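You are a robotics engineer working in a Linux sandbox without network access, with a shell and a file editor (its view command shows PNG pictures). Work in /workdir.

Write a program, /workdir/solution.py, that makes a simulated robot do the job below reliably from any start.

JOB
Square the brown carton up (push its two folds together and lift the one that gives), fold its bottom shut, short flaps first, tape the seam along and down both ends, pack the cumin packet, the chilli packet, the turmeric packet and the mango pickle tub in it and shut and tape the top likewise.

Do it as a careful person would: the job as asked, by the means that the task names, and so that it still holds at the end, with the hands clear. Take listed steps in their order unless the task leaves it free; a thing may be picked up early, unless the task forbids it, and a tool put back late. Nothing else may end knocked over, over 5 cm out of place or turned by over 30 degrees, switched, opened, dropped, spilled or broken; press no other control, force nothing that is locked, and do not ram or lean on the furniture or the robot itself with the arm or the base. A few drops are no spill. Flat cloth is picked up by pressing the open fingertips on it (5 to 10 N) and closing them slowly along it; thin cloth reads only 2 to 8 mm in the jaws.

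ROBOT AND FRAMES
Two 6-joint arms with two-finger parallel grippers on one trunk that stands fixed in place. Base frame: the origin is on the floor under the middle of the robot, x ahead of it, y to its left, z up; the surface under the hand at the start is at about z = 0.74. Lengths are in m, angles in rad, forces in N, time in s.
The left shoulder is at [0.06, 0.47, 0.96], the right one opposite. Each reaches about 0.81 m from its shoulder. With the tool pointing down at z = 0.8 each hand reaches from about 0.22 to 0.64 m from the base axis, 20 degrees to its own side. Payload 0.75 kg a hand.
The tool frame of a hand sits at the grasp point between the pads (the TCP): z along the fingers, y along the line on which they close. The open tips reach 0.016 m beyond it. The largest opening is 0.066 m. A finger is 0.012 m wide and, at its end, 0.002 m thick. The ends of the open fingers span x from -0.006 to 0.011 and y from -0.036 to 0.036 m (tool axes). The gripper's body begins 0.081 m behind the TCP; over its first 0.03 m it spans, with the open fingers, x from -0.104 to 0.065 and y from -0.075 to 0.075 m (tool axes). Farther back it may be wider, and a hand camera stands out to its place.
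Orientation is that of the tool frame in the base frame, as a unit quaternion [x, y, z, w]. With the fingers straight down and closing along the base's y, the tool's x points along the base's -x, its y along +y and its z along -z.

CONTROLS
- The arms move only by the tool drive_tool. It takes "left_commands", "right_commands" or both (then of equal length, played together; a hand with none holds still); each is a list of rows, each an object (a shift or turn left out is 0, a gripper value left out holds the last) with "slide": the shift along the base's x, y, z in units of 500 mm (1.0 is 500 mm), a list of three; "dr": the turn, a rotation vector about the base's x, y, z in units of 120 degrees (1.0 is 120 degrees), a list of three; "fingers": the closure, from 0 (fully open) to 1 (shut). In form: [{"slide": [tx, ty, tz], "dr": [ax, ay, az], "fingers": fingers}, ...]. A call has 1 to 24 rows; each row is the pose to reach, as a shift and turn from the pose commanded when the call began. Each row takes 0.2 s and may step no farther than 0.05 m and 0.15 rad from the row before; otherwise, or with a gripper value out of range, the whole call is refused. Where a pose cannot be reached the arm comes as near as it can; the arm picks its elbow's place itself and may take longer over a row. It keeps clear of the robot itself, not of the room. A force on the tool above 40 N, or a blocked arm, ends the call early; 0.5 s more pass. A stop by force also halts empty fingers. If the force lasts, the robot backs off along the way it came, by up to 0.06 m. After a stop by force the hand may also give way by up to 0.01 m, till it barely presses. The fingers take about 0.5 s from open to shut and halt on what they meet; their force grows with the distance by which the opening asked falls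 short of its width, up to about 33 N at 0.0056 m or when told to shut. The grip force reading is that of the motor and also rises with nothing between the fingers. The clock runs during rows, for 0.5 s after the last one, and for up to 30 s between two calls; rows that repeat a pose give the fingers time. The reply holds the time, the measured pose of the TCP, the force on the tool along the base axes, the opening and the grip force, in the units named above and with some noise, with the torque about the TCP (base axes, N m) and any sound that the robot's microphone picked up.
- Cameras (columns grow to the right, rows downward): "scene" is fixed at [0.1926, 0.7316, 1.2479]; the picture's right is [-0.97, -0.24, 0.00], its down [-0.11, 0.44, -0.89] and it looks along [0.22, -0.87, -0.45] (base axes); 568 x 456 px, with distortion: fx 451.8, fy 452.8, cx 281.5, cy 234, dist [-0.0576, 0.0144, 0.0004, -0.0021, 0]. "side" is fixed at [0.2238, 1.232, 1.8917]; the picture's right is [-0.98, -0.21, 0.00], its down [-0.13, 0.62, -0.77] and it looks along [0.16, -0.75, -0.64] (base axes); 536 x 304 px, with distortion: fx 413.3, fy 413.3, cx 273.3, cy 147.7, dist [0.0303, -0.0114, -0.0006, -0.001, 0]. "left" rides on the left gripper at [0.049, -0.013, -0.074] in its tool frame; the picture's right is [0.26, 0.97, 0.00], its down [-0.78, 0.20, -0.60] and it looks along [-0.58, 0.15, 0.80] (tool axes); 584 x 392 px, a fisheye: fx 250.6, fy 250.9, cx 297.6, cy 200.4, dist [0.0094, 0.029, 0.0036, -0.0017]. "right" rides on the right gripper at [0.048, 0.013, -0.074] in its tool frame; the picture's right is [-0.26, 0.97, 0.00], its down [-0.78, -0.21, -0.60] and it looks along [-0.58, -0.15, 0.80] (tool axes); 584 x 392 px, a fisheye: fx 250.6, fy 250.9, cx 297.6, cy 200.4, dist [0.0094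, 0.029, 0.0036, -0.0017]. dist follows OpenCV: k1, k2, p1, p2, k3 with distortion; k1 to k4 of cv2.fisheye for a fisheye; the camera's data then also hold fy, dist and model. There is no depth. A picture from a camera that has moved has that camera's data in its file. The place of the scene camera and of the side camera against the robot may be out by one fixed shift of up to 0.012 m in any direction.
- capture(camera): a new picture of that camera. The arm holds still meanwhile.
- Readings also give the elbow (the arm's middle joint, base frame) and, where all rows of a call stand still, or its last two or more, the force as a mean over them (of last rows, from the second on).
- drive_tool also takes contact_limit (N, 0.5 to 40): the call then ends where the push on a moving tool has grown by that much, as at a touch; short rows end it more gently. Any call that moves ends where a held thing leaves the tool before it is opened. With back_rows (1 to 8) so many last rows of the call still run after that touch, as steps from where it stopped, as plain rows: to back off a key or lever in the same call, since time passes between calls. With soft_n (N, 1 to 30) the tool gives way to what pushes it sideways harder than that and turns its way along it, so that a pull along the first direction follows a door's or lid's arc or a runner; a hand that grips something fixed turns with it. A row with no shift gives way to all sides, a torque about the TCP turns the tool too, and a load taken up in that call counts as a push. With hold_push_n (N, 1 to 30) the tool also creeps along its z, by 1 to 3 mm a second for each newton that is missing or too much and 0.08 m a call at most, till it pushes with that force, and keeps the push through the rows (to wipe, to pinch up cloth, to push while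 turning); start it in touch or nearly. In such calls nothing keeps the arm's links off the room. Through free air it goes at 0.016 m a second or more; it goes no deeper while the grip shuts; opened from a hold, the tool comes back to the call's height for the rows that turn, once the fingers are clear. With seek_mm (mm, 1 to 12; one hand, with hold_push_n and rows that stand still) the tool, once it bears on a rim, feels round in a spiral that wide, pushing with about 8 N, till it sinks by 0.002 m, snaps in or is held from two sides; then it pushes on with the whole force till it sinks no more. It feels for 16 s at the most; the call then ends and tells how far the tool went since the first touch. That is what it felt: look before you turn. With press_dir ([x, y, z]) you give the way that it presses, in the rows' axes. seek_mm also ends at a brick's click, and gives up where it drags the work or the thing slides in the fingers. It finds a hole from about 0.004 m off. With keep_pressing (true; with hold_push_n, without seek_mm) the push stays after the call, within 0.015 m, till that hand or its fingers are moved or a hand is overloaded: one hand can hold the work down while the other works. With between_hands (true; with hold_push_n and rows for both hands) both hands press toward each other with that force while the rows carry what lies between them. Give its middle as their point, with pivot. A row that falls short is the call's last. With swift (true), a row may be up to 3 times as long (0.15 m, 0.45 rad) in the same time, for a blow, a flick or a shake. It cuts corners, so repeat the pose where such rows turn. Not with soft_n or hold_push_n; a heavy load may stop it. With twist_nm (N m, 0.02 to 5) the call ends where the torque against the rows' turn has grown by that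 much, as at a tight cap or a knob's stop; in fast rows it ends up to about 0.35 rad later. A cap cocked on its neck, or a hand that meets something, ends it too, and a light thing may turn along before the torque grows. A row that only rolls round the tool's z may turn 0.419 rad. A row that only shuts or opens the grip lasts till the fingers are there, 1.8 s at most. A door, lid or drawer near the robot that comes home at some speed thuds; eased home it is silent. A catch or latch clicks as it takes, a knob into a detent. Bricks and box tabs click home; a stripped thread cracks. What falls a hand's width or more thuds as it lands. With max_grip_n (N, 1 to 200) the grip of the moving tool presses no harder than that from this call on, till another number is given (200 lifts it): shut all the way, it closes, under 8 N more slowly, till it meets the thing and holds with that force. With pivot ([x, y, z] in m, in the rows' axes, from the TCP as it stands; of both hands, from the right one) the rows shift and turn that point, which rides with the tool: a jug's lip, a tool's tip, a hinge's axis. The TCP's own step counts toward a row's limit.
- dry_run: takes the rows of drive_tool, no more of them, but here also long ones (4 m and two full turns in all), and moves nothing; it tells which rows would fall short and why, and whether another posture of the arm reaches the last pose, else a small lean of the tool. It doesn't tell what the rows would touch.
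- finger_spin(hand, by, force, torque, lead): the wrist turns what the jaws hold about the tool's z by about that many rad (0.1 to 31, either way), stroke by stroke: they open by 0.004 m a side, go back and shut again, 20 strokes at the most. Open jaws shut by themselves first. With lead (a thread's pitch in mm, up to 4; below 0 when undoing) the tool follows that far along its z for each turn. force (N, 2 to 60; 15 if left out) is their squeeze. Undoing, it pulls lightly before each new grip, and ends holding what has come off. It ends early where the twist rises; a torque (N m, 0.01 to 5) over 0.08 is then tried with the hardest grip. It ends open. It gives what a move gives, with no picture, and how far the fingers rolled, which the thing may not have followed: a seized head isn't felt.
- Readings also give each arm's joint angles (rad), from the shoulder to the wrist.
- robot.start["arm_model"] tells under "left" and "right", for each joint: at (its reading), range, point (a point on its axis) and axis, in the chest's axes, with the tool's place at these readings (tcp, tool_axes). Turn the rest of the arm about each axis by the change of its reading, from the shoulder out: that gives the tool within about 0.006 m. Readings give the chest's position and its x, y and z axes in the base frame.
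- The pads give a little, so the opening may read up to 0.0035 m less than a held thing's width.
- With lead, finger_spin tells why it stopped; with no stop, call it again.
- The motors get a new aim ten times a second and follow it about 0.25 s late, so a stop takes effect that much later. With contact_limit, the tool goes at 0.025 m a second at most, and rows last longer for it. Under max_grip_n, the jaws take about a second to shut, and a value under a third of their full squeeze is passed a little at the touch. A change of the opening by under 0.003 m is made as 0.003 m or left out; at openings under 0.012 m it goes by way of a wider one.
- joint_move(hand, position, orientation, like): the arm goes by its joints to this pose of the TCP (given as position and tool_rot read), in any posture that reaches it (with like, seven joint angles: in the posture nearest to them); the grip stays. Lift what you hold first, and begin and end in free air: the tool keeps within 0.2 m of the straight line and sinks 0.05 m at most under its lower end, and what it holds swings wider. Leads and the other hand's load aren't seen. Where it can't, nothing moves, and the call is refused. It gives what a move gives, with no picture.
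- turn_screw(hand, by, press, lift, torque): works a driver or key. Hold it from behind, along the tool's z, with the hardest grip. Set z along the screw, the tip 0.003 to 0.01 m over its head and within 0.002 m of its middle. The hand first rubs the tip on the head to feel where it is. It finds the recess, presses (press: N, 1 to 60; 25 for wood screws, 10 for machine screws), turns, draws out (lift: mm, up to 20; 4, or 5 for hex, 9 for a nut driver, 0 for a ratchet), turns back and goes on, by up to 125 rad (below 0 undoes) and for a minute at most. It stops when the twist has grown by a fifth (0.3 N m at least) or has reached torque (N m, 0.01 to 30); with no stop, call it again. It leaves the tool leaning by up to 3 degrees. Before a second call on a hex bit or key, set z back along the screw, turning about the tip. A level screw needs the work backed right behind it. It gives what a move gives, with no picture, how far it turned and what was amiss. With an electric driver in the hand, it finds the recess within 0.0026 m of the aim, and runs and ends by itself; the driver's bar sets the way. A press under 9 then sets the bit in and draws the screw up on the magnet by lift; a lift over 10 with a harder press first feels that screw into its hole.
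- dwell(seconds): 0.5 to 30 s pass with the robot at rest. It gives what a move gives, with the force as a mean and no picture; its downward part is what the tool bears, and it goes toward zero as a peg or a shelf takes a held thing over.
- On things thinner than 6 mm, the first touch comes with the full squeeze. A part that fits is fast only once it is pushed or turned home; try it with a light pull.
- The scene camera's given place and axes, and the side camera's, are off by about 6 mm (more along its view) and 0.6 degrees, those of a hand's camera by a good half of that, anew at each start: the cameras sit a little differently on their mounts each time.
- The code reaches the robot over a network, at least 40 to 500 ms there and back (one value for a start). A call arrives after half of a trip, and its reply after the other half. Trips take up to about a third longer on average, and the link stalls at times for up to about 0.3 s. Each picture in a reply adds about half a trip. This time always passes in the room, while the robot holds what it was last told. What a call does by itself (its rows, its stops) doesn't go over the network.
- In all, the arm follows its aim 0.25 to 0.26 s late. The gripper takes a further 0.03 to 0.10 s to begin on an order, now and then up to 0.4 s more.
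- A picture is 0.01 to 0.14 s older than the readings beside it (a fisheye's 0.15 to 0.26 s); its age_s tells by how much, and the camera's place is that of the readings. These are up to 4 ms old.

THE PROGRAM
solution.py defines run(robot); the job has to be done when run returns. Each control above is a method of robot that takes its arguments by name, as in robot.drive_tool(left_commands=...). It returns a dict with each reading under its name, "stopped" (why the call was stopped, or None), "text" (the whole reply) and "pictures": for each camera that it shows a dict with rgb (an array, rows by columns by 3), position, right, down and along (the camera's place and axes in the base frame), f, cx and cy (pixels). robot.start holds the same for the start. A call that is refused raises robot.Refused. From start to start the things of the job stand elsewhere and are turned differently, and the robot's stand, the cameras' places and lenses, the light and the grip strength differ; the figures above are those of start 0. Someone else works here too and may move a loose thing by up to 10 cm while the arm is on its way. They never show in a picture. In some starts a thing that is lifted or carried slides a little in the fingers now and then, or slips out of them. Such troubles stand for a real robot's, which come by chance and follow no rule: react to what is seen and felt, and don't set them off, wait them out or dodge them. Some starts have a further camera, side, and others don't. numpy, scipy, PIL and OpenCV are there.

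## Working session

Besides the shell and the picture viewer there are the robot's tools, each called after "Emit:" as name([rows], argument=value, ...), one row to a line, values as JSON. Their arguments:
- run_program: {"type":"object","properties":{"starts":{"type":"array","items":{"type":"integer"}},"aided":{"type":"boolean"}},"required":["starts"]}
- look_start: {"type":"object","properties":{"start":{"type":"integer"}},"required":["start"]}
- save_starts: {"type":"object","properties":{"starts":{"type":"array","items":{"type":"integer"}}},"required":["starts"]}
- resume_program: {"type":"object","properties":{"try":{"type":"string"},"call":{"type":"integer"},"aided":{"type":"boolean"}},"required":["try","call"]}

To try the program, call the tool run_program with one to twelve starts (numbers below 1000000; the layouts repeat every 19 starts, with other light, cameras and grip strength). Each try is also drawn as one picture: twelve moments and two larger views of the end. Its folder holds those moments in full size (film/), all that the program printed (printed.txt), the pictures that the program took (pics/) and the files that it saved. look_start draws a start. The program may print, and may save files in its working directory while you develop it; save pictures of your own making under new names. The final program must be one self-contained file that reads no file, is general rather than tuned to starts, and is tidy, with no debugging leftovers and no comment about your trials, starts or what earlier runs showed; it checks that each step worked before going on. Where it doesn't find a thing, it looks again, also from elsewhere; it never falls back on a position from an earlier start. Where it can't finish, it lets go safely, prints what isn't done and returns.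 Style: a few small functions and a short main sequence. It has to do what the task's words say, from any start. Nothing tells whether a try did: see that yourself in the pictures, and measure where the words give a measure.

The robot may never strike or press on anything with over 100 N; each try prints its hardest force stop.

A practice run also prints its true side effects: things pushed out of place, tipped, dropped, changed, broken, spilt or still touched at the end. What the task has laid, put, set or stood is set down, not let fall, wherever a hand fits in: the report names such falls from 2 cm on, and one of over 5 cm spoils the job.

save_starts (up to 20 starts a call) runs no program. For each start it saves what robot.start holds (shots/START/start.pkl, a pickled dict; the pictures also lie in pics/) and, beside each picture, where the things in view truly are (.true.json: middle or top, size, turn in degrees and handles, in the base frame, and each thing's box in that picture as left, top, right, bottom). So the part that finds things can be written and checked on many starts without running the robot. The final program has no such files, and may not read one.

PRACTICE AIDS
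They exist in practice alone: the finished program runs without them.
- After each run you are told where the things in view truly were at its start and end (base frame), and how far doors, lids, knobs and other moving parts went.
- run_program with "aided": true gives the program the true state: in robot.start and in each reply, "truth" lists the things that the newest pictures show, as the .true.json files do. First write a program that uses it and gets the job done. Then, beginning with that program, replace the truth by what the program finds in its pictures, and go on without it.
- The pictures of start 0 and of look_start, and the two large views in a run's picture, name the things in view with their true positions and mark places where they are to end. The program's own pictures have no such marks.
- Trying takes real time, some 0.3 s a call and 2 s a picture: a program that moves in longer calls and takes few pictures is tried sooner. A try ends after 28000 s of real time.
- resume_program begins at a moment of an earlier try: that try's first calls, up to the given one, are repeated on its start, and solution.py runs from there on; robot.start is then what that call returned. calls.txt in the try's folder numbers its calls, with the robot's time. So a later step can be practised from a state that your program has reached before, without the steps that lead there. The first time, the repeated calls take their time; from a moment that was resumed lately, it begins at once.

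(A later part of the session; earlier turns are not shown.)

```bash
cd /workdir; cat src/10_motion.py src/20_camera.py
```

```text
from copy import copy
from itertools import product

import cv2
import numpy as np
from scipy.linalg import block_diag
from scipy.ndimage import binary_fill_holes
from scipy.spatial import cKDTree
from scipy.spatial.transform import Rotation

HANDS = ('left', 'right')
TABLE = 0.74
X, Y, Z = np.eye(3)


class Failed(Exception):
    """A step that could not be done."""


class Stopped(Failed):
    """A move that ended early: it was blocked, or the hand lost what it held."""


# ---------------------------------------------------------------- geometry

def unit(v):
    v = np.asarray(v, float)
    return v / np.linalg.norm(v, axis=-1, keepdims=True)


def turn(axis, degrees):
    return Rotation.from_rotvec(np.radians(degrees) * np.asarray(axis, float)).as_matrix()


def rotmat(v):
    return Rotation.from_rotvec(v).as_matrix()


def rotvec(R):
    return Rotation.from_matrix(R).as_rotvec()


def frame(z, y):
    """Tool axes with the fingers along z, closing along y."""
    z = unit(z)
    y = unit(y - z * np.dot(y, z))
    return np.column_stack([np.cross(y, z), y, z])


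def wrap(angle):
    return (angle + np.pi) % (2 * np.pi) - np.pi


# ---------------------------------------------------------------- arm model

SIDE = {'left': -1.0, 'right': 1.0}
UPPER, UPPER_BEND, FOREARM, HAND = 0.30585, 0.19595, 0.3, 0.1997
JOINT_LOW = np.array([-3.05, -1.81, 0.22, -3.05, -1.83, -3.05])
JOINT_HIGH = np.array([3.05, 1.22, 3.10, 3.05, 2.19, 3.05])
JOINT_STEP = np.array([0.08, 0.09, 0.1, 0.14, 0.13, 0.14])
JOINT_PLAY = np.array([0.0044, 0.012, 0.009, 0.003, 0.003, 0.005])
JOINT_SAG = np.array([0.0, 0.044, 0.023, 0.066, 0.054, 0.017])
JOINT_STIFFNESS = np.array([68.0, 220.0, 260.0, 120.0, 150.0, 40.0])

# The errors to be found for each hand: its camera's shift and turn on the mount, and the offsets of the joints.
BIAS = {'left': slice(0, 12), 'right': slice(12, 24)}
BIAS_SPREAD = np.repeat([0.003, 0.005, 0.02, 0.045] * 2, 3)


def shoulder(hand):
    return np.array([0.06, -0.47 * SIDE[hand], 0.96])


def about_z(a):
    c, s = np.cos(a), np.sin(a)
    return np.array([[c, -s, 0], [s, c, 0], [0, 0, 1.0]])


def about_y(a):
    c, s = np.cos(a), np.sin(a)
    return np.array([[c, 0, s], [0, 1.0, 0], [-s, 0, c]])


def chain(hand, q):
    """Tool pose, and the axis and a point of each joint."""
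    s, base = SIDE[hand], shoulder(hand)
    waist = about_z(s * q[0])
    elbow = base + UPPER * (waist @ about_y(q[1] + UPPER_BEND))[:, 2]
    forearm = waist @ about_y(q[1] + q[2])
    wrist = elbow + FOREARM * forearm[:, 2]
    rolled = forearm @ about_z(s * q[3])
    R = rolled @ about_y(q[4]) @ about_z(s * q[5])
    axes = np.array([s * Z, waist[:, 1], waist[:, 1], s * forearm[:, 2], rolled[:, 1], s * R[:, 2]])
    return wrist + HAND * R[:, 2], R, axes, np.array([base, base, elbow, wrist, wrist, wrist])


def joints_for(hand, p, R, like=None):
    """Joint angles for a tool pose (nearest to like), or None if it is too far."""
    s, w = SIDE[hand], p - HAND * R[:, 2] - shoulder(hand)
    heading, out = np.arctan2(w[1], w[0]), np.hypot(w[0], w[1])
    cosine = (w @ w - UPPER ** 2 - FOREARM ** 2) / (2 * UPPER * FOREARM)
    if abs(cosine) > 1:
        return None
    bend = np.arccos(cosine)
    lean = np.arctan2(out, w[2]) - np.arctan2(FOREARM * np.sin(bend), UPPER + FOREARM * cosine)
    M = (about_z(heading) @ about_y(lean + bend)).T @ R
    roll, spin = np.arctan2(M[1, 2], M[0, 2]), np.arctan2(M[2, 1], -M[2, 0])
    pitch = np.arccos(np.clip(M[2, 2], -1, 1))
    arm = [s * heading, lean - UPPER_BEND, bend + UPPER_BEND]
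    q = np.array(arm + [s * roll, pitch, s * spin])
    like = np.array(arm + [0, 0.3, 0]) if like is None else like
    return min((q, other_wrist(q)), key=lambda q: np.abs(q - like).sum())


def in_reach(hand, p, R):
    """The pose, drawn level toward the shoulder as far as the arm needs."""
    w = p - HAND * R[:, 2] - shoulder(hand)
    return p - unit(w * [1, 1, 0]) * max(0, np.hypot(*w[:2]) - np.sqrt(0.585 ** 2 - w[2] ** 2)), R


def other_wrist(q):
    return np.array([*q[:3], wrap(q[3] + np.pi), -q[4], wrap(q[5] + np.pi)])


def joint_margin(q):
    return -1.0 if q is None else np.minimum(q - JOINT_LOW, JOINT_HIGH - q).min()


def straightened(hand, a, b, count):
    """Postures from a to b in which the wrist's joints turn evenly and the tool keeps to a straight line."""
    path = np.linspace(a, b, count + 1)[1:]
    for q, wanted in zip(path, np.linspace(chain(hand, a)[0], chain(hand, b)[0], count + 1)[1:]):
        for _ in range(6):
            p, _, axes, points = chain(hand, q)
            J = np.cross(axes[:3], p - points[:3])
            q[:3] += np.linalg.solve(J @ J.T + 0.002 * np.eye(3), J @ (wanted - p))
            q[:] = np.clip(q, JOINT_LOW + [0, 0, 0.2, 0, 0, 0], JOINT_HIGH)
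    return path


def sag(hand, q):
    """How far the joints give under the hand's weight."""
    _, R, axes, points = chain(hand, q)
    weight_at = points[3] + 0.1 * R[:, 2] - 0.012 * R[:, 0]
    return JOINT_SAG * np.einsum('ij,ij->i', np.cross(weight_at - points, -Z), axes)


def give(hand, q, push, at):
    """How far the joints give when a point of the tool pushes with this force."""
    p, R, axes, points = chain(hand, q)
    return np.einsum('ij,ij->i', np.cross(p + R @ at - points, push), axes) / JOINT_STIFFNESS


class Arm:
    """Turns wanted tool poses into commands that allow for the joints' play and sag."""

    def __init__(self, hand, reply):
        self.hand, self.offset = hand, np.zeros(6)
        self.read(reply)
        self.play = np.zeros(6)
        self.shift, self.twist = np.zeros(3), np.eye(3)
        self.carry()
        self.rest()

    def carry(self, weight=0.0, centre=0 * Z, tip=0 * Z):
        """Notes the weight in the hand, where it acts and with which point it pushes (tool axes)."""
        self.weight, self.centre, self.tip = weight, centre, tip

    def droop(self, q):
        return sag(self.hand, q) - give(self.hand, q, self.weight * Z, self.centre)

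    def read(self, reply):
        get = lambda key: np.array(reply[f'{self.hand}_{key}'], float)
        self.joints = np.delete(get('joint angles'), 2)
        self.p, self.R = chain(self.hand, self.joints + self.offset)[:2]
        self.force, self.opening = get('force'), float(get('opening'))

    def correct(self, offset):
        """Takes new errors of the joints' readings; the arm stays where it is."""
        self.q, self.offset = self.q + offset - self.offset, offset
        self.p, self.R = chain(self.hand, self.joints + offset)[:2]
        self.aim = (*self.pose_at(self.q)[:2], self.aim[2])

    def rest(self):
        """Takes the pose that is read as the wanted one."""
        self.aim, self.q = (self.p, self.R, np.zeros(3)), self.joints + self.offset
        self.sent = chain(self.hand, self.joints - self.droop(self.q))[:2]

    def solve(self, p, R, like):
        q = joints_for(self.hand, p + self.shift, self.twist @ R, like)
        if q is None:
            raise Failed(f'the {self.hand} hand cannot reach {np.round(p, 3)}')
        return q

    def rows_to(self, p, R):
        """How many rows the joints need for a short step."""
        return int(np.clip(np.ceil((np.abs(self.solve(p, R, self.q) - self.q) / JOINT_STEP).max() / 1.5), 1, 8))

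    def command(self, p, R, push):
        self.aim, q = (p, R, push), self.solve(p, R, self.q)
        self.play = np.clip(self.play + 5 * (q - self.q), -JOINT_PLAY, JOINT_PLAY)
        self.q = q
        return chain(self.hand, q - self.offset + self.play - self.droop(q) + give(self.hand, q, push, self.tip))[:2]

    def posture(self, p, R, bend):
        """Joint angles for a pose, the wrist bent to the side that bend's sign gives."""
        q = self.solve(p, R, self.q)
        return other_wrist(q) if q[4] * bend < 0 else q

    def pose_at(self, q):
        p, R = chain(self.hand, q)[:2]
        return p - self.shift, self.twist.T @ R, np.zeros(3)

    def learn(self):
        """Takes what a move through free air fell short into the next commands."""
        self.shift = np.clip(self.shift + self.aim[0] - self.p, -0.03, 0.03)
        self.twist = rotmat(np.clip(rotvec(self.aim[1] @ self.R.T @ self.twist), -0.12, 0.12))
        q = joints_for(self.hand, self.aim[0] + self.shift, self.twist @ self.aim[1], self.q)
        self.q = self.q if q is None else q


class Rig:
    """Both arms and the cameras."""

    def __init__(self, robot):
        self.robot, self.reply, self.heard = robot, robot.start, ''
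        self.arm = {hand: Arm(hand, robot.start) for hand in HANDS}
        self.bias, self.certainty = np.zeros(len(BIAS_SPREAD)), np.diag(BIAS_SPREAD ** -2.0)

    def calibrate(self, bias, certainty):
        self.bias, self.certainty = bias, certainty
        for hand, arm in self.arm.items():
            arm.correct(bias[BIAS[hand]][6:])

    def take(self, reply):
        self.reply = reply
        for arm in self.arm.values():
            arm.read(reply)

    def send(self, poses, fingers, options):
        rows = {}
        for hand, path in poses.items():
            p0, R0 = self.arm[hand].sent
            rows[f'{hand}_commands'] = [dict(slide=((p - p0) / 0.5).tolist(), dr=(rotvec(R @ R0.T) / np.radians(120)).tolist())
                                        for p, R in path]
            if hand in fingers:
                closures = np.atleast_1d(fingers[hand])
                for row, closure in zip(rows[f'{hand}_commands'], np.linspace(closures[0], closures[-1], len(path))):
                    row['fingers'] = float(closure)
        self.take(self.robot.drive_tool(**rows, **options))
        self.heard += self.reply['text'].partition('heard:')[2].split('\n')[0]
        for hand, path in poses.items():
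            self.arm[hand].sent = path[-1]

    def follow(self, paths, fingers={}, free=True, **options):
        """Plays equally long lists of close poses; free tells that they end in free air."""
        poses = {hand: [] for hand in paths}
        for k in range(len(next(iter(paths.values())))):
            count = max(self.arm[hand].rows_to(*path[k][:2]) for hand, path in paths.items())
            for hand, path in paths.items():
                poses[hand] += [self.arm[hand].command(*pose) for pose in between(self.arm[hand].aim, path[k], count)]
        poses = subdivide(poses, {hand: self.arm[hand].sent for hand in poses})
        for k in range(0, len(next(iter(poses.values()))), 24):
            self.send({hand: path[k:k + 24] for hand, path in poses.items()}, fingers, options)
            if self.reply['stopped'] or 'out of reach' in self.reply['text']:
                for hand in poses:
                    self.arm[hand].rest()
                raise Stopped(self.reply['stopped'] or 'a pose was out of reach')
        for hand in paths if free is True else free or ():
            self.arm[hand].learn()

    def move(self, left=None, right=None, fingers={}, step=0.035, spin=0.11, **options):
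        """Straight moves through poses (position, axes[, push]); None keeps the last; two hands go in step."""
        ways = {hand: way for hand, way in zip(HANDS, (left, right)) if way}
        last = {hand: self.arm[hand].aim for hand in ways}
        paths = {hand: [] for hand in ways}
        for k in range(max(map(len, ways.values()))):
            goal = {hand: [old if new is None else np.asarray(new, float)
                           for old, new in zip(last[hand], (*way[min(k, len(way) - 1)], np.zeros(3)))]
                    for hand, way in ways.items()}
            count = max(steps_between(last[hand], goal[hand], step, spin) for hand in ways)
            for hand in ways:
                paths[hand] += between(last[hand], goal[hand], count)
            last = goal
        self.follow(paths, fingers, **options)

    def travel(self, left=None, right=None, fingers={}, **options):
        """Like move, but the wrist's joints turn evenly: for changes of posture in free air."""
        ways = {hand: way for hand, way in zip(HANDS, (left, right)) if way}
        last = {hand: self.arm[hand].q for hand in ways}
        paths = {hand: [] for hand in ways}
        for k in range(max(map(len, ways.values()))):
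            goal = {hand: self.arm[hand].posture(*way[min(k, len(way) - 1)][:2], last[hand][4]) for hand, way in ways.items()}
            count = max(1, *(int(np.ceil((np.abs(goal[hand] - last[hand]) / JOINT_STEP).max())) for hand in ways))
            for hand in ways:
                paths[hand] += [self.arm[hand].pose_at(q) for q in straightened(hand, last[hand], goal[hand], count)]
            last = goal
        self.follow(paths, fingers, **options)

    def go(self, hand, *way, fingers=None, **options):
        self.move(**{hand: way or [(None, None)]}, fingers={} if fingers is None else {hand: fingers}, **options)

    def look(self, hand):
        return Camera(self.robot.capture(camera=hand)['pictures'][hand], hand, self.arm[hand].joints, self.bias)


def steps_between(a, b, step, spin):
    far = max(np.linalg.norm(b[0] - a[0]) / step, np.linalg.norm(rotvec(b[1] @ a[1].T)) / spin,
              *(np.linalg.norm(new - old) / 5 for old, new in zip(a[2:], b[2:])))
    return max(1, int(np.ceil(far - 1e-6)))


def between(a, b, count):
    v = rotvec(b[1] @ a[1].T)
    return [(a[0] + (b[0] - a[0]) * t, rotmat(v * t) @ a[1], *(old + (new - old) * t for old, new in zip(a[2:], b[2:])))
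            for t in np.arange(1, count + 1) / count]


def subdivide(paths, last):
    """Splits the rows that are longer than the controller takes."""
    out = {hand: [] for hand in paths}
    for k in range(len(next(iter(paths.values())))):
        count = max(steps_between(last[hand], path[k], 0.049, 0.147) for hand, path in paths.items())
        for hand, path in paths.items():
            out[hand] += between(last[hand], path[k], count)
        last = {hand: path[k] for hand, path in paths.items()}
    return out


def leaning(toward, degrees):
    """Tool axes with the fingers pointing down and so many degrees toward a level direction, the hand camera behind."""
    side = np.cross(Z, toward)
    return turn(side, -degrees) @ frame(-Z, side)


def tip_at(point, R):
    """The pose with the middle of the fingertips at a point."""
    return np.asarray(point) - R @ [0.0025, 0, 0.016], R


def touching(point, R, normal, opening=0.0):
    """The pose in which the fingertips just touch a plane at a point."""
    return tip_at(point + normal * (np.abs(normal @ R[:, :2]) @ [0.0075, opening / 2 + 0.003]), R)


def both(pose, *steps):
    """The ways of the two hands through pose(hand, *step)."""
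    return [[pose(hand, *step) for step in steps] for hand in HANDS]


def park(rig, *hands):
    rig.travel(**{hand: [([0.30, -SIDE[hand] * 0.30, 1.04], leaning(X, 0))] for hand in hands}, fingers={hand: 0 for hand in hands})



def withdraw(rig):
    """Opens both hands where they are, draws them back along the fingers and lifts them clear."""
    rig.move([(rig.arm['left'].p, None)], [(rig.arm['right'].p, None)], dict(left=0, right=0), free=False, max_grip_n=200)
    for hand, arm in rig.arm.items():
        arm.carry()
        back = arm.p - arm.R[:, 2] * 0.04
        rig.go(hand, (back, None), in_reach(hand, np.maximum(back, [-1, -1, 1.02]), arm.R), free=False, step=0.02)


# ---------------------------------------------------------------- pictures

class Camera:
    """A picture of a hand's fisheye camera; tint holds how much warmer and greener than the table each pixel is."""

    def __init__(self, picture, hand, joints, bias):
        self.hand, self.joints = hand, joints
        axes = Rotation.from_matrix(np.column_stack([picture[k] for k in ('right', 'down', 'along')])).as_matrix()
        p, R = chain(hand, joints)[:2]
        self.mount = R.T @ (picture['position'] - p), R.T @ axes
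        self.p, self.R = self.pose(bias)
        self.f, self.centre = np.array([picture['f'], picture['fy']]), np.array([picture['cx'], picture['cy']])
        self.lens = [*picture['dist'][::-1], 1]
        smooth = cv2.GaussianBlur(picture['rgb'].astype(np.float32), (0, 0), 0.7)
        self.light, tint = smooth.max(2), np.log(smooth + 4) @ [[1, -1], [0, 2], [-1, -1]] - 0.14
        table = self.sample(np.dstack([tint, self.light]), grid((0.23, 0.68), (-0.2, 0.35), TABLE, 0.01)).reshape(-1, 3)
        bare = (table[:, 2] > 50) & (np.abs(table[:, :2]) < [0.2, 0.12]).all(1)
        self.tint = tint - np.median([*table[bare, :2], *np.zeros((10, 2))], 0)

    def pose(self, bias):
        own = bias[BIAS[self.hand]]
        p, R = chain(self.hand, self.joints + own[6:])[:2]
        return p + R @ (self.mount[0] + own[:3]), R @ rotmat(own[3:6]) @ self.mount[1]

    def slack(self, bias):
        """How the camera shifts and turns with each of the errors."""
        p, R = self.pose(bias)
        poses = [self.pose(bias + step) for step in 1e-5 * np.eye(len(bias))]
        return np.array([[*(q - p), *rotvec(Q @ R.T)] for q, Q in poses]).T / 1e-5

    def project(self, points):
        local = (np.asarray(points, float) - self.p) @ self.R
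        r = np.hypot(local[..., 0], local[..., 1]) + 1e-12
        angle = np.arctan2(r, local[..., 2])
        return local[..., :2] * (angle * np.polyval(self.lens, np.minimum(angle ** 2, 3)) / r)[..., None] * self.f + self.centre

    def sample(self, image, points):
        """What an image holds where a list or grid of points shows; zero beyond its border."""
        pixels = self.project(points).astype(np.float32)
        values = cv2.remap(np.float32(image), pixels.reshape(-1, pixels.shape[-2], 2), None, cv2.INTER_LINEAR)
        return values.reshape(pixels.shape[:-1] + image.shape[2:])


def grid(x, y, z, step):
    return np.stack(np.broadcast_arrays(np.arange(*x, step), np.arange(*y, step)[:, None], z), -1)


class Outline:
    """The patches of one tint in a picture and their border; dark pixels, such as the fingers, tell nothing."""

    def __init__(self, camera, tint):
        low, high = np.transpose(tint)
        likeness = np.minimum(np.minimum(camera.tint - low, high - camera.tint).min(2) / 0.15, (camera.light - 14) / 8)
        inside = binary_fill_holes(cv2.medianBlur(np.uint8(likeness > 0), 3))
        self.camera, self.vote = camera, np.where(inside, 1, np.where(camera.light > 48, -1, 0))
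        self.clear = cv2.erode(np.uint8(self.vote != 0), np.ones((7, 7), np.uint8), borderValue=0)
        rows, columns = np.nonzero(inside & self.clear > cv2.erode(np.uint8(inside), np.ones((3, 3), np.uint8)))
        soft = cv2.GaussianBlur(np.clip(likeness, -1, 1), (0, 0), 1.2)
        slope = np.column_stack([cv2.Sobel(soft, cv2.CV_64F, *d)[rows, columns] / 8 for d in ((1, 0), (0, 1))])
        steep = np.linalg.norm(slope, axis=1)
        keep = steep > 0.1
        self.normals = -slope[keep] / steep[keep, None]
        beyond = np.clip(soft[rows, columns][keep] / steep[keep], -1.5, 1.5)
        self.points = np.column_stack([columns, rows])[keep] + self.normals * beyond[:, None]

    def match(self, pixels, normals, gate):
        """For each pixel the nearest border point that faces the same way, and whether it lies within the gate."""
        if not len(self.points):
            return pixels, np.zeros(len(pixels), bool)
        far, index = cKDTree(np.hstack([self.points, self.normals * gate * 2])).query(np.hstack([pixels, normals * gate * 2]))
        return self.points[index], far < gate


# ---------------------------------------------------------------- fitting shapes made of blocks

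WOBBLE = np.repeat([0.0012, 0.004], 3)


def block(centre, axes, size):
    """A block as a 3 x 4 array: its half edges and its centre."""
    return np.column_stack([np.asarray(axes) * np.asarray(size) / 2, centre])


def placed(blocks, p, R):
    return R @ blocks + np.outer(p, [0, 0, 0, 1])


def struck(blocks, origin, points):
    """Whether the rays from origin through the points meet a block."""
    inverse = np.linalg.inv(blocks[:, :, :3])
    start = np.einsum('bij,bj->bi', inverse, origin - blocks[:, :, 3])[:, None]
    way = (points - origin) @ inverse.transpose(0, 2, 1) + 1e-12
    near, far = (-np.sign(way) - start) / way, (np.sign(way) - start) / way
    return (np.maximum(near.max(2), 0) < far.min(2)).any(0)


def silhouette(blocks, origin):
    """Points of the blocks' outline as seen from origin: block, place on it, and outward direction."""
    index, spots, along = [], [], []
    for b, axis, one, other in product(range(len(blocks)), range(3), (-1, 1), (-1, 1)):
        count = int(np.linalg.norm(blocks[b, :, axis]) / 0.003)
        spots += [[*np.roll([t, one, other], axis), 1] for t in (np.arange(count) * 2 + 1) / max(count, 1) - 1]
        index, along = index + [b] * count, along + [blocks[b, :, axis]] * count
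    index, spots = np.array(index), np.array(spots)
    points = np.einsum('nij,nj->ni', blocks[index], spots)
    side = unit(np.cross(points - origin, along))
    free = [sum(struck(blocks, origin, points + side * s * d) for d in (0.0004, 0.004)) == 0 for s in (1, -1)]
    keep = free[0] != free[1]
    return index[keep], spots[keep], (side * np.where(free[0], 1, -1)[:, None])[keep]


def misfit(outline, blocks, changes, gate):
    """How far the blocks' outline lies from the picture's, and how that changes with the shape and the camera."""
    camera = outline.camera
    index, spots, side = silhouette(blocks, camera.p)
    points = np.einsum('nij,nj->ni', blocks[index], spots)
    pixels = camera.project(points)
    slope = (camera.project(points[:, None] + 1e-4 * np.eye(3)) - pixels[:, None]) / 1e-4
    along = np.einsum('ni,nij->nj', np.cross(side, points - camera.p), slope)
    normals = unit(along[:, ::-1] * [1, -1])
    normals *= np.sign(np.einsum('ni,nij,nj->n', side, slope, normals))[:, None]
    found, near = outline.match(pixels, normals, gate)
    pull = np.einsum('nij,nj->ni', slope, normals)
    by_shape = np.einsum('ni,knij,nj->nk', pull, changes[:, index], spots)
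    by_camera = -np.hstack([pull, np.cross(points - camera.p, pull)])
    in_view = near | (camera.sample(outline.clear, points) > 0.5)
    return ((found - pixels) * normals).sum(1)[near], by_shape[near], by_camera[near], in_view.sum()


def fit(rig, shape, guess, spread, outlines, wobble=WOBBLE, learn=False):
    """Fits shape(values) to outlines; gives the values and the share of the shape's outline that was found."""
    guess, spread = np.asarray(guess, float), np.asarray(spread, float)
    n, m = len(guess), len(guess) + len(rig.bias)
    start = np.concatenate([guess, rig.bias, np.zeros(6 * len(outlines))])
    prior = block_diag(np.diag(spread ** -2), rig.certainty, *[np.diag(wobble ** -2)] * len(outlines))
    x, slacks = start.copy(), [outline.camera.slack(rig.bias) * learn for outline in outlines]
    for gate in (24, 16, 11, 8, 6, 4, 3, 3):
        blocks = shape(x[:n])
        changes = np.array([(shape(x[:n] + step) - blocks) / step.sum() for step in np.diag(spread / 100)])
        rows, gaps, in_view = [], [], 0
        for k, outline in enumerate(outlines):
            (p, R), own = outline.camera.pose(x[n:m]), x[m:].reshape(-1, 6)[k]
            outline.camera.p, outline.camera.R = p + own[:3], rotmat(own[3:]) @ R
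            gap, by_shape, by_camera, count = misfit(outline, blocks, changes, gate)
            rows.append(np.hstack([by_shape, by_camera @ slacks[k], np.kron(np.eye(len(outlines))[k], by_camera)]))
            gaps, in_view = gaps + [gap], in_view + count
        J, gap, step = np.vstack(rows), np.concatenate(gaps), x * 0
        for _ in range(4):
            weighted = J.T / (max(gate / 2, 2) ** 2 + 9 * (gap - J @ step) ** 2)
            certainty = weighted @ J + prior
            step = np.linalg.solve(certainty, weighted @ gap + prior @ (start - x))
        x += step
    if learn:
        rig.calibrate(x[n:m], np.linalg.inv(np.linalg.inv(certainty)[n:m, n:m]))
    return x[:n], len(gap) / max(in_view, 20)
```

```bash
cd /workdir; cat src/30_things.py src/80_job.py
```

```text
# ---------------------------------------------------------------- the things

LENGTH, WIDTH, HEIGHT, FLAP, CARD = 0.21, 0.15, 0.101, 0.076, 0.0035
PACKET = np.array([0.085, 0.048, 0.036])
TUB_RADIUS, TUB_HEIGHT = 0.026, 0.068

# Ranges of warmth and of greenness.
TINTS = {'carton': ((0.2, 1.5), (-0.2, 0.3)), 'tape gun': ((-2.0, -0.35), (-0.5, 0.25)), 'tape': ((0.75, 2.0), (-0.3, 0.5)),
         'cumin packet': ((-0.7, 0.3), (0.24, 2.0)), 'chilli packet': ((0.2, 2.5), (-2.5, -0.28)),
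         'turmeric packet': ((0.4, 3.0), (0.42, 2.0)), 'mango pickle tub': ((1.1, 3.0), (-0.4, 0.35))}


def slab(x, y, z):
    """An upright block between pairs of coordinates."""
    return block(np.mean([x, y, z], 1), np.eye(3), np.ptp([x, y, z], axis=1))


def disc(x, y, radius, z):
    size = 2 * radius * np.cos(np.pi / 12), 2 * radius * np.sin(np.pi / 12), np.ptp(z)
    return [block([x, y, np.mean(z)], turn(Z, angle), size) for angle in range(0, 180, 30)]


class Thing:
    """Something on the table: its tinted blocks, the heights at which they show its plan, and where it was last seen."""

    def __init__(self, name, parts, levels, turns=range(0, 180, 6)):
        self.name, self.parts, self.levels, self.turns = name, np.array(parts), levels, turns
        self.middle, self.yaw = np.array([0.45, 0.0, TABLE]), 0.0

    @property
    def axes(self):
        return turn(Z, self.yaw)

    def at(self, x=0.0, y=0.0, z=0.0):
        return self.middle + self.axes @ [x, y, z]

    def moved(self, middle, yaw):
        self.middle, self.yaw = np.append(middle[:2], TABLE), yaw

    def found(self, pose, outlines):
        self.moved(pose[:2], pose[2])

    def bulk(self):
        return block(self.middle + Z * self.size[2] / 2, self.axes, self.size)

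    def plan(self):
        return self.parts

    def forms(self):
        """Takes on each form that the thing may have, the expected one first and last."""
        yield

    def fit(self, rig, outlines, pose, **options):
        """Refines a pose (x, y, yaw); gives it with the share of the outline that was found."""
        return fit(rig, lambda v: placed(self.parts, [*v[:2], TABLE], turn(Z, v[2])), pose, [0.02, 0.02, 8], outlines, **options)


class Packet(Thing):
    """A packet lying along x; grip is how far ahead of its middle and how high the fingertips hold it."""
    size, width, grip = PACKET, PACKET[1], (0.016, 0.022)

    def __init__(self, name):
        super().__init__(name, [block(Z * PACKET[2] / 2, np.eye(3), PACKET)], (0.004, 0.032))


class Tub(Thing):
    """The tub, known by its lid."""
    size, width, grip = (0.047, 0.047, TUB_HEIGHT), 2 * TUB_RADIUS, (0.008, 0.046)

    def __init__(self, name):
        super().__init__(name, disc(0, 0, TUB_RADIUS, (TUB_HEIGHT - 0.016, TUB_HEIGHT)), (0.06,), [0])


class Gun(Thing):
    """The tape gun lying on its side with its nose along x, known by its handle and the hub of its roll."""
    size = (0.307, 0.125, 0.058)

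    def __init__(self):
        parts = [slab((-0.153, -0.035), (-0.028, -0.006), (0.012, 0.046)), *disc(0.036, 0.008, 0.037, (0.054, 0.056))]
        super().__init__('tape gun', parts, (0.045,), range(-180, 180, 6))


def carton_blocks(corner=90.0, upper=(0, 0, 0, 0), lower=(0, 0, 0, 0)):
    """Each wall with its two flaps, about the carton's middle, the seam along x; in the order -y, +x, +y, -x."""
    long, short = X * LENGTH, turn(Z, corner) @ X * WIDTH
    blocks = []
    for k, (edge, middle) in enumerate(((long, -short / 2), (short, long / 2), (-long, short / 2), (-short, -long / 2))):
        along, size = unit(edge), np.linalg.norm(edge)
        out = np.cross(along, Z)
        middle = middle + out * CARD / 2
        blocks.append(block(middle, np.column_stack([along, out, Z]), (size + CARD, CARD, HEIGHT)))
        for end, angle in ((Z, np.radians(upper[k])), (-Z, np.radians(lower[k]))):
            way = end * np.cos(angle) - out * np.sin(angle)
            hinge = middle + end * (HEIGHT / 2 - 0.004 * (k % 2))
            blocks.append(block(hinge + way * FLAP / 2, np.column_stack([along, np.cross(along, way), way]), (size - 0.005, CARD, FLAP)))
    return np.array(blocks)


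class LyingCarton(Thing):
    """The carton on a long wall, whose middle is its origin; the folds run along x and the corner opens from -y."""

    def __init__(self):
        super().__init__('carton', [], (), range(-60, 61, 4))
        self.opened(2.0)

    def shape(self, corner):
        R = np.column_stack([-Y, Z, -X])
        return placed(carton_blocks(corner), Z * CARD + R @ turn(Z, corner) @ X * WIDTH / 2, R)

    def opened(self, corner):
        self.corner, self.parts, self.levels = corner, self.shape(corner), (0.005, WIDTH * np.sin(np.radians(corner)))

    def forms(self):
        for corner in (self.corner, 2, 88, 45, self.corner):
            self.opened(corner)
            yield

    def fit(self, rig, outlines, pose, **options):
        values, share = fit(rig, lambda v: placed(self.shape(v[3]), [*v[:2], TABLE], turn(Z, v[2])), [*pose, self.corner],
                            [0.02, 0.02, 8, 1 + self.corner / 10], outlines, **options)
        self.opened(values[3])
        return values[:3], share


class Carton(Thing):
    """The standing carton with its seam along x; flaps holds how far the upper ones are bent."""

    def __init__(self, middle, yaw, upright):
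        self.name, self.turns, self.upright, self.flaps = 'carton', range(-45, 135, 4), upright, np.zeros(4)
        self.rim = HEIGHT + (0.002 if upright else FLAP - 0.001)
        self.levels, self.size = (0.005, self.rim), (LENGTH + 2 * CARD, WIDTH + 2 * CARD, self.rim + FLAP)
        self.moved(middle, yaw)

    def moved(self, middle, yaw):
        """The seam's heading is kept between -45 and 135 degrees."""
        halves = int((yaw + 45) // 180)
        super().moved(middle, yaw - 180 * halves)
        self.flaps = np.roll(self.flaps, 2 * halves)

    def at(self, x=0.0, y=0.0, z=0.0):
        """A point, from the middle of the rim."""
        return super().at(x, y, z + self.rim)

    def flap(self, index, angle, radius, sideways=0.0):
        """A point on the outer face of an upper flap, and that face's normal."""
        out = turn(Z, self.yaw + 90 * (index - 1)) @ X
        side = np.cross(Z, out)
        bend = turn(side, -angle)
        hinge = self.at(z=-0.004 * (index % 2)) + out * ((LENGTH if index % 2 else WIDTH) + CARD) / 2
        return hinge + bend @ (Z * radius + out * CARD / 2) + side * sideways, bend @ out

    def shape(self, values):
        x, y, yaw, corner, *flaps = values
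        return placed(carton_blocks(corner, flaps, [90 * self.upright] * 4), [x, y, TABLE + self.rim - HEIGHT / 2], turn(Z, yaw + 45 - corner / 2))

    def blocks(self):
        return self.shape([*self.middle[:2], self.yaw, 90, *self.flaps])

    def plan(self):
        return block(0 * Z, np.eye(3), self.size)[None]

    def fit(self, rig, outlines, pose):
        yaw = self.yaw + (pose[2] - self.yaw + 90) % 180 - 90
        return fit(rig, self.shape, [*pose[:2], yaw, 90, *self.flaps], [0.02, 0.02, 8, 4, 8, 8, 8, 8], outlines)

    def found(self, pose, outlines):
        """Also corrects the bend of each flap where the pictures speak against it."""
        super().found(pose, outlines)
        for k in range(4):
            probes = np.array([self.flap(k, *spot)[0] for spot in product(range(0, 91, 15), (0.045, 0.066), np.linspace(-0.05, 0.05, 5))])
            expected, scores = self.flaps[k], {}
            for angle in (expected, *range(0, 91, 15)):
                self.flaps[k] = angle
                scores[angle] = sum(struck(self.blocks(), o.camera.p, probes) @ o.camera.sample(o.vote, probes) for o in outlines)
            self.flaps[k] = max(scores, key=lambda angle: scores[angle] - abs(angle - expected) / 12)


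# ---------------------------------------------------------------- finding things

CELL = 0.004
VIEWS = (55, 55), (85, 62), (35, 50)
CALIBRATION_VIEWS = ((55, 55), (40, 50, 0.3, 35), (60, 50, 0.3, 100), (120, 50, 0.3, 100), (120, 40, 0.37, 35),
                     (120, 40, 0.37, -100), (60, 60, 0.37, -100), (60, 60, 0.37, -35))


def rough_pose(thing, outlines):
    """How well and where the thing's plan best matches a top view made of the pictures."""
    table = grid((0.14, 0.76), (-0.48, 0.48), TABLE, CELL)
    votes = np.array([o.camera.sample(o.vote, table + Z * z) for o in outlines for z in thing.levels])
    view = np.where(votes.min(0) < -0.5, -1, votes.max(0))
    span = int(np.abs(thing.plan()[:, :2]).sum(2).max() * 1.5 / CELL) + 6
    cells = grid(*[(-span * CELL, (span + 0.5) * CELL)] * 2, 0, CELL)
    plan = np.float32(struck(thing.plan(), Z * 100, cells.reshape(-1, 3))).reshape(cells.shape[:2])
    border = cv2.dilate(plan, np.ones((9, 9))) - cv2.dilate(plan, np.ones((3, 3)))
    pattern, best = plan / plan.sum() - border / border.sum(), (-np.inf,)
    for yaw in thing.turns:
        turned = cv2.warpAffine(pattern, cv2.getRotationMatrix2D((span, span), -yaw, 1), plan.shape)
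        score = cv2.filter2D(view, -1, turned, borderType=cv2.BORDER_REPLICATE) / 2
        best = max(best, (score.max(), *table.reshape(-1, 3)[score.argmax(), :2], yaw))
    return best[0], best[1:]


def recognise(rig, thing, cameras, **options):
    """Takes the thing's pose from the pictures; tells whether it was found in them."""
    outlines = [Outline(camera, TINTS[thing.name]) for camera in cameras]
    for _ in thing.forms():
        score, pose = rough_pose(thing, outlines)
        pose, share = thing.fit(rig, outlines, pose, **options)
        if min(score, share) > 0.45 and score + share > 1.35:
            thing.found(pose, outlines)
            return True
    return False


def viewpoint(hand, target, heading, elevation, distance=0.4, spin=0):
    """A pose from which the hand's camera sees the target clear of the fingers."""
    R = leaning(turn(Z, SIDE[hand] * heading) @ X, 76 - elevation)
    sight = R @ turn(Y, -14) @ Z
    R = turn(sight, SIDE[hand] * spin) @ R
    return in_reach(hand, target - sight * distance - R @ [0.049, 0, -0.074], R)


def survey(rig, target, *view):
    rig.travel(*both(viewpoint, (target, *view)), fingers=dict(left=0, right=0))
    return [rig.look(hand) for hand in HANDS]


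def search(rig, *things):
    """Looks for things, from other places while one is missing; gives those that were not found."""
    for view in VIEWS:
        if things:
            cameras = survey(rig, np.mean([thing.middle + Z * max(thing.levels) * 0.7 for thing in things], 0), *view)
            things = [thing for thing in things if not recognise(rig, thing, cameras)]
    return things


def locate(rig, *things):
    for thing in search(rig, *things):
        raise Failed(f'the {thing.name} was not found')


def calibrate(rig, flat):
    """Finds the errors of the joints' readings and of the cameras from many views of the flat carton."""
    for _ in range(2):
        locate(rig, flat)
        target = flat.at(0, -WIDTH / 2)
        outlines = [Outline(camera, TINTS['carton']) for view in CALIBRATION_VIEWS for camera in survey(rig, target, *view)]
        pose, share = flat.fit(rig, outlines, [*flat.middle[:2], flat.yaw], learn=True)
        if share > 0.7:
            return flat.moved(pose[:2], pose[2])
        rig.calibrate(BIAS_SPREAD * 0, np.diag(BIAS_SPREAD ** -2))
    raise Failed('the cameras could not be calibrated')


# ---------------------------------------------------------------- the job

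def ensure(rig, what, step, done, carton=None):
    """Repeats a step till it is seen to be done, with a fresh look at the carton after each try."""
    for _ in range(3):
        try:
            step()
        except Stopped as why:
            print(f'{what}: {why}')
            withdraw(rig)
        if carton:
            locate(rig, carton)
        if done():
            return
    raise Failed(f'could not {what}')


class Job:
    """The steps of the job. Places on the table are reckoned from where the tape gun lay."""

    def __init__(self, rig):
        self.rig, self.flat, self.gun = rig, LyingCarton(), Gun()
        self.box = self.home = None

    def place(self, x, left_of_gun, y=0.0):
        """A place on the table at x and y, or farther left to keep its distance from the gun."""
        return np.array([x, max(self.home.middle[1] + left_of_gun, y), TABLE])

    def square(self):
        rig, flat = self.rig, self.flat
        calibrate(rig, flat)
        locate(rig, self.gun)
        self.home = copy(self.gun)
        goal = self.place(0.335, 0.355)

        def lies_ready():
            return np.linalg.norm(flat.middle - goal) < 0.015 and abs(flat.yaw) < 3.5

        def open_up():
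            if not lies_ready():
                ensure(rig, 'slide the flat carton', lambda: slide_flat(rig, flat, goal), lies_ready, flat)
            square_up(rig, flat)

        ensure(rig, 'square the carton up', open_up, lambda: abs(flat.corner - 90) < 12, flat)
        self.box = Carton(goal, 90, upright=False)
        self.tumble('stand the carton up', lambda: stand_up(rig, flat), flat)

    def tumble(self, what, step, before):
        """Turns the carton from the state before into that of self.box."""
        def done():
            if not search(self.rig, self.box):
                return True
            locate(self.rig, before)

        ensure(self.rig, what, step, done)

    def bring(self, goal, yaw, near=0.02, straight=7):
        """Slides the standing carton by a long flap till it is near a place and a heading."""
        box = self.box

        def there():
            return np.linalg.norm(box.middle - goal) < near and abs(box.yaw - yaw) < straight

        if not there():
            ensure(self.rig, 'move the carton', lambda: swing(self.rig, box, goal, (yaw - box.yaw + 135) % 180 - 135), there, box)

    def shut(self, pincher, start, end, yaw):
        rig, box = self.rig, self.box
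        self.bring(start, 90, 0.04, 12)
        ensure(rig, 'fold the short flaps', lambda: fold_short_flaps(rig, box), lambda: min(box.flaps[1::2]) > 35, box)
        ensure(rig, 'fold the first long flap', lambda: fold_far_flap(rig, box, pincher), lambda: box.flaps[0] > 20, box)
        self.bring(end, yaw)
        ensure(rig, 'fold the long flaps', lambda: fold_long_flaps(rig, box), lambda: min(box.flaps) > 25, box)

    def tape(self, rest):
        """Tapes the seam and lays the gun down as rest lies."""
        rig, box, gun = self.rig, self.box, self.gun

        def step():
            locate(rig, gun)
            park(rig, 'left')
            take_gun(rig, gun)
            hold_seam(rig, box)
            roll_tape(rig, box)
            put_gun(rig, rest)
            gun.moved(rest.middle, rest.yaw)

        ensure(rig, 'tape the seam', step, lambda: is_taped(rig, box), box)

    def shut_bottom(self):
        self.shut('right', self.place(0.325, 0.35), self.place(0.32, 0.22), -15)

    def tape_bottom(self):
        aside = copy(self.home)
        aside.middle = aside.middle - Y * 0.03
        self.tape(aside)

    def turn_over(self):
        before, goal = self.box, self.place(0.335, 0.3)
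        self.box = Carton(goal, 0, upright=True)
        self.tumble('turn the carton over', lambda: turn_over(self.rig, before, goal), before)

    def pack(self):
        rig, box = self.rig, self.box
        goods = [Packet('cumin packet'), Packet('chilli packet'), Packet('turmeric packet'), Tub('mango pickle tub')]
        for k, spot in enumerate(((0.02, 0.044), (-0.02, 0.044), (0, 0.045), (0, -0.054))):
            self.bring(np.array([0.305, 0, TABLE]), 90, 0.025, 8)
            thing, rest = goods[k], goods[k + 1:]
            ensure(rig, f'pack the {thing.name}', lambda: pack(rig, box, thing, rest, self.gun, spot), lambda: is_packed(rig, box, thing), box)

    def shut_top(self):
        self.shut('left', np.array([0.305, 0, TABLE]), self.place(0.39, 0.21, 0.04), -20)

    def tape_top(self):
        self.tape(self.home)


STEPS = {'square the carton up': Job.square, 'fold the bottom shut': Job.shut_bottom, 'tape the bottom': Job.tape_bottom,
         'turn the carton over': Job.turn_over, 'pack the goods': Job.pack, 'fold the top shut': Job.shut_top, 'tape the top': Job.tape_top}


def run(robot):
    rig = Rig(robot)
    job, todo = Job(rig), list(STEPS)
    try:
        while todo:
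            STEPS[todo[0]](job)
            todo.pop(0)
        park(rig, *HANDS)
    except (Failed, robot.Refused) as why:
        print(f'Stopped: {why}. Not done: {", ".join(todo)}.')
        withdraw(rig)
```

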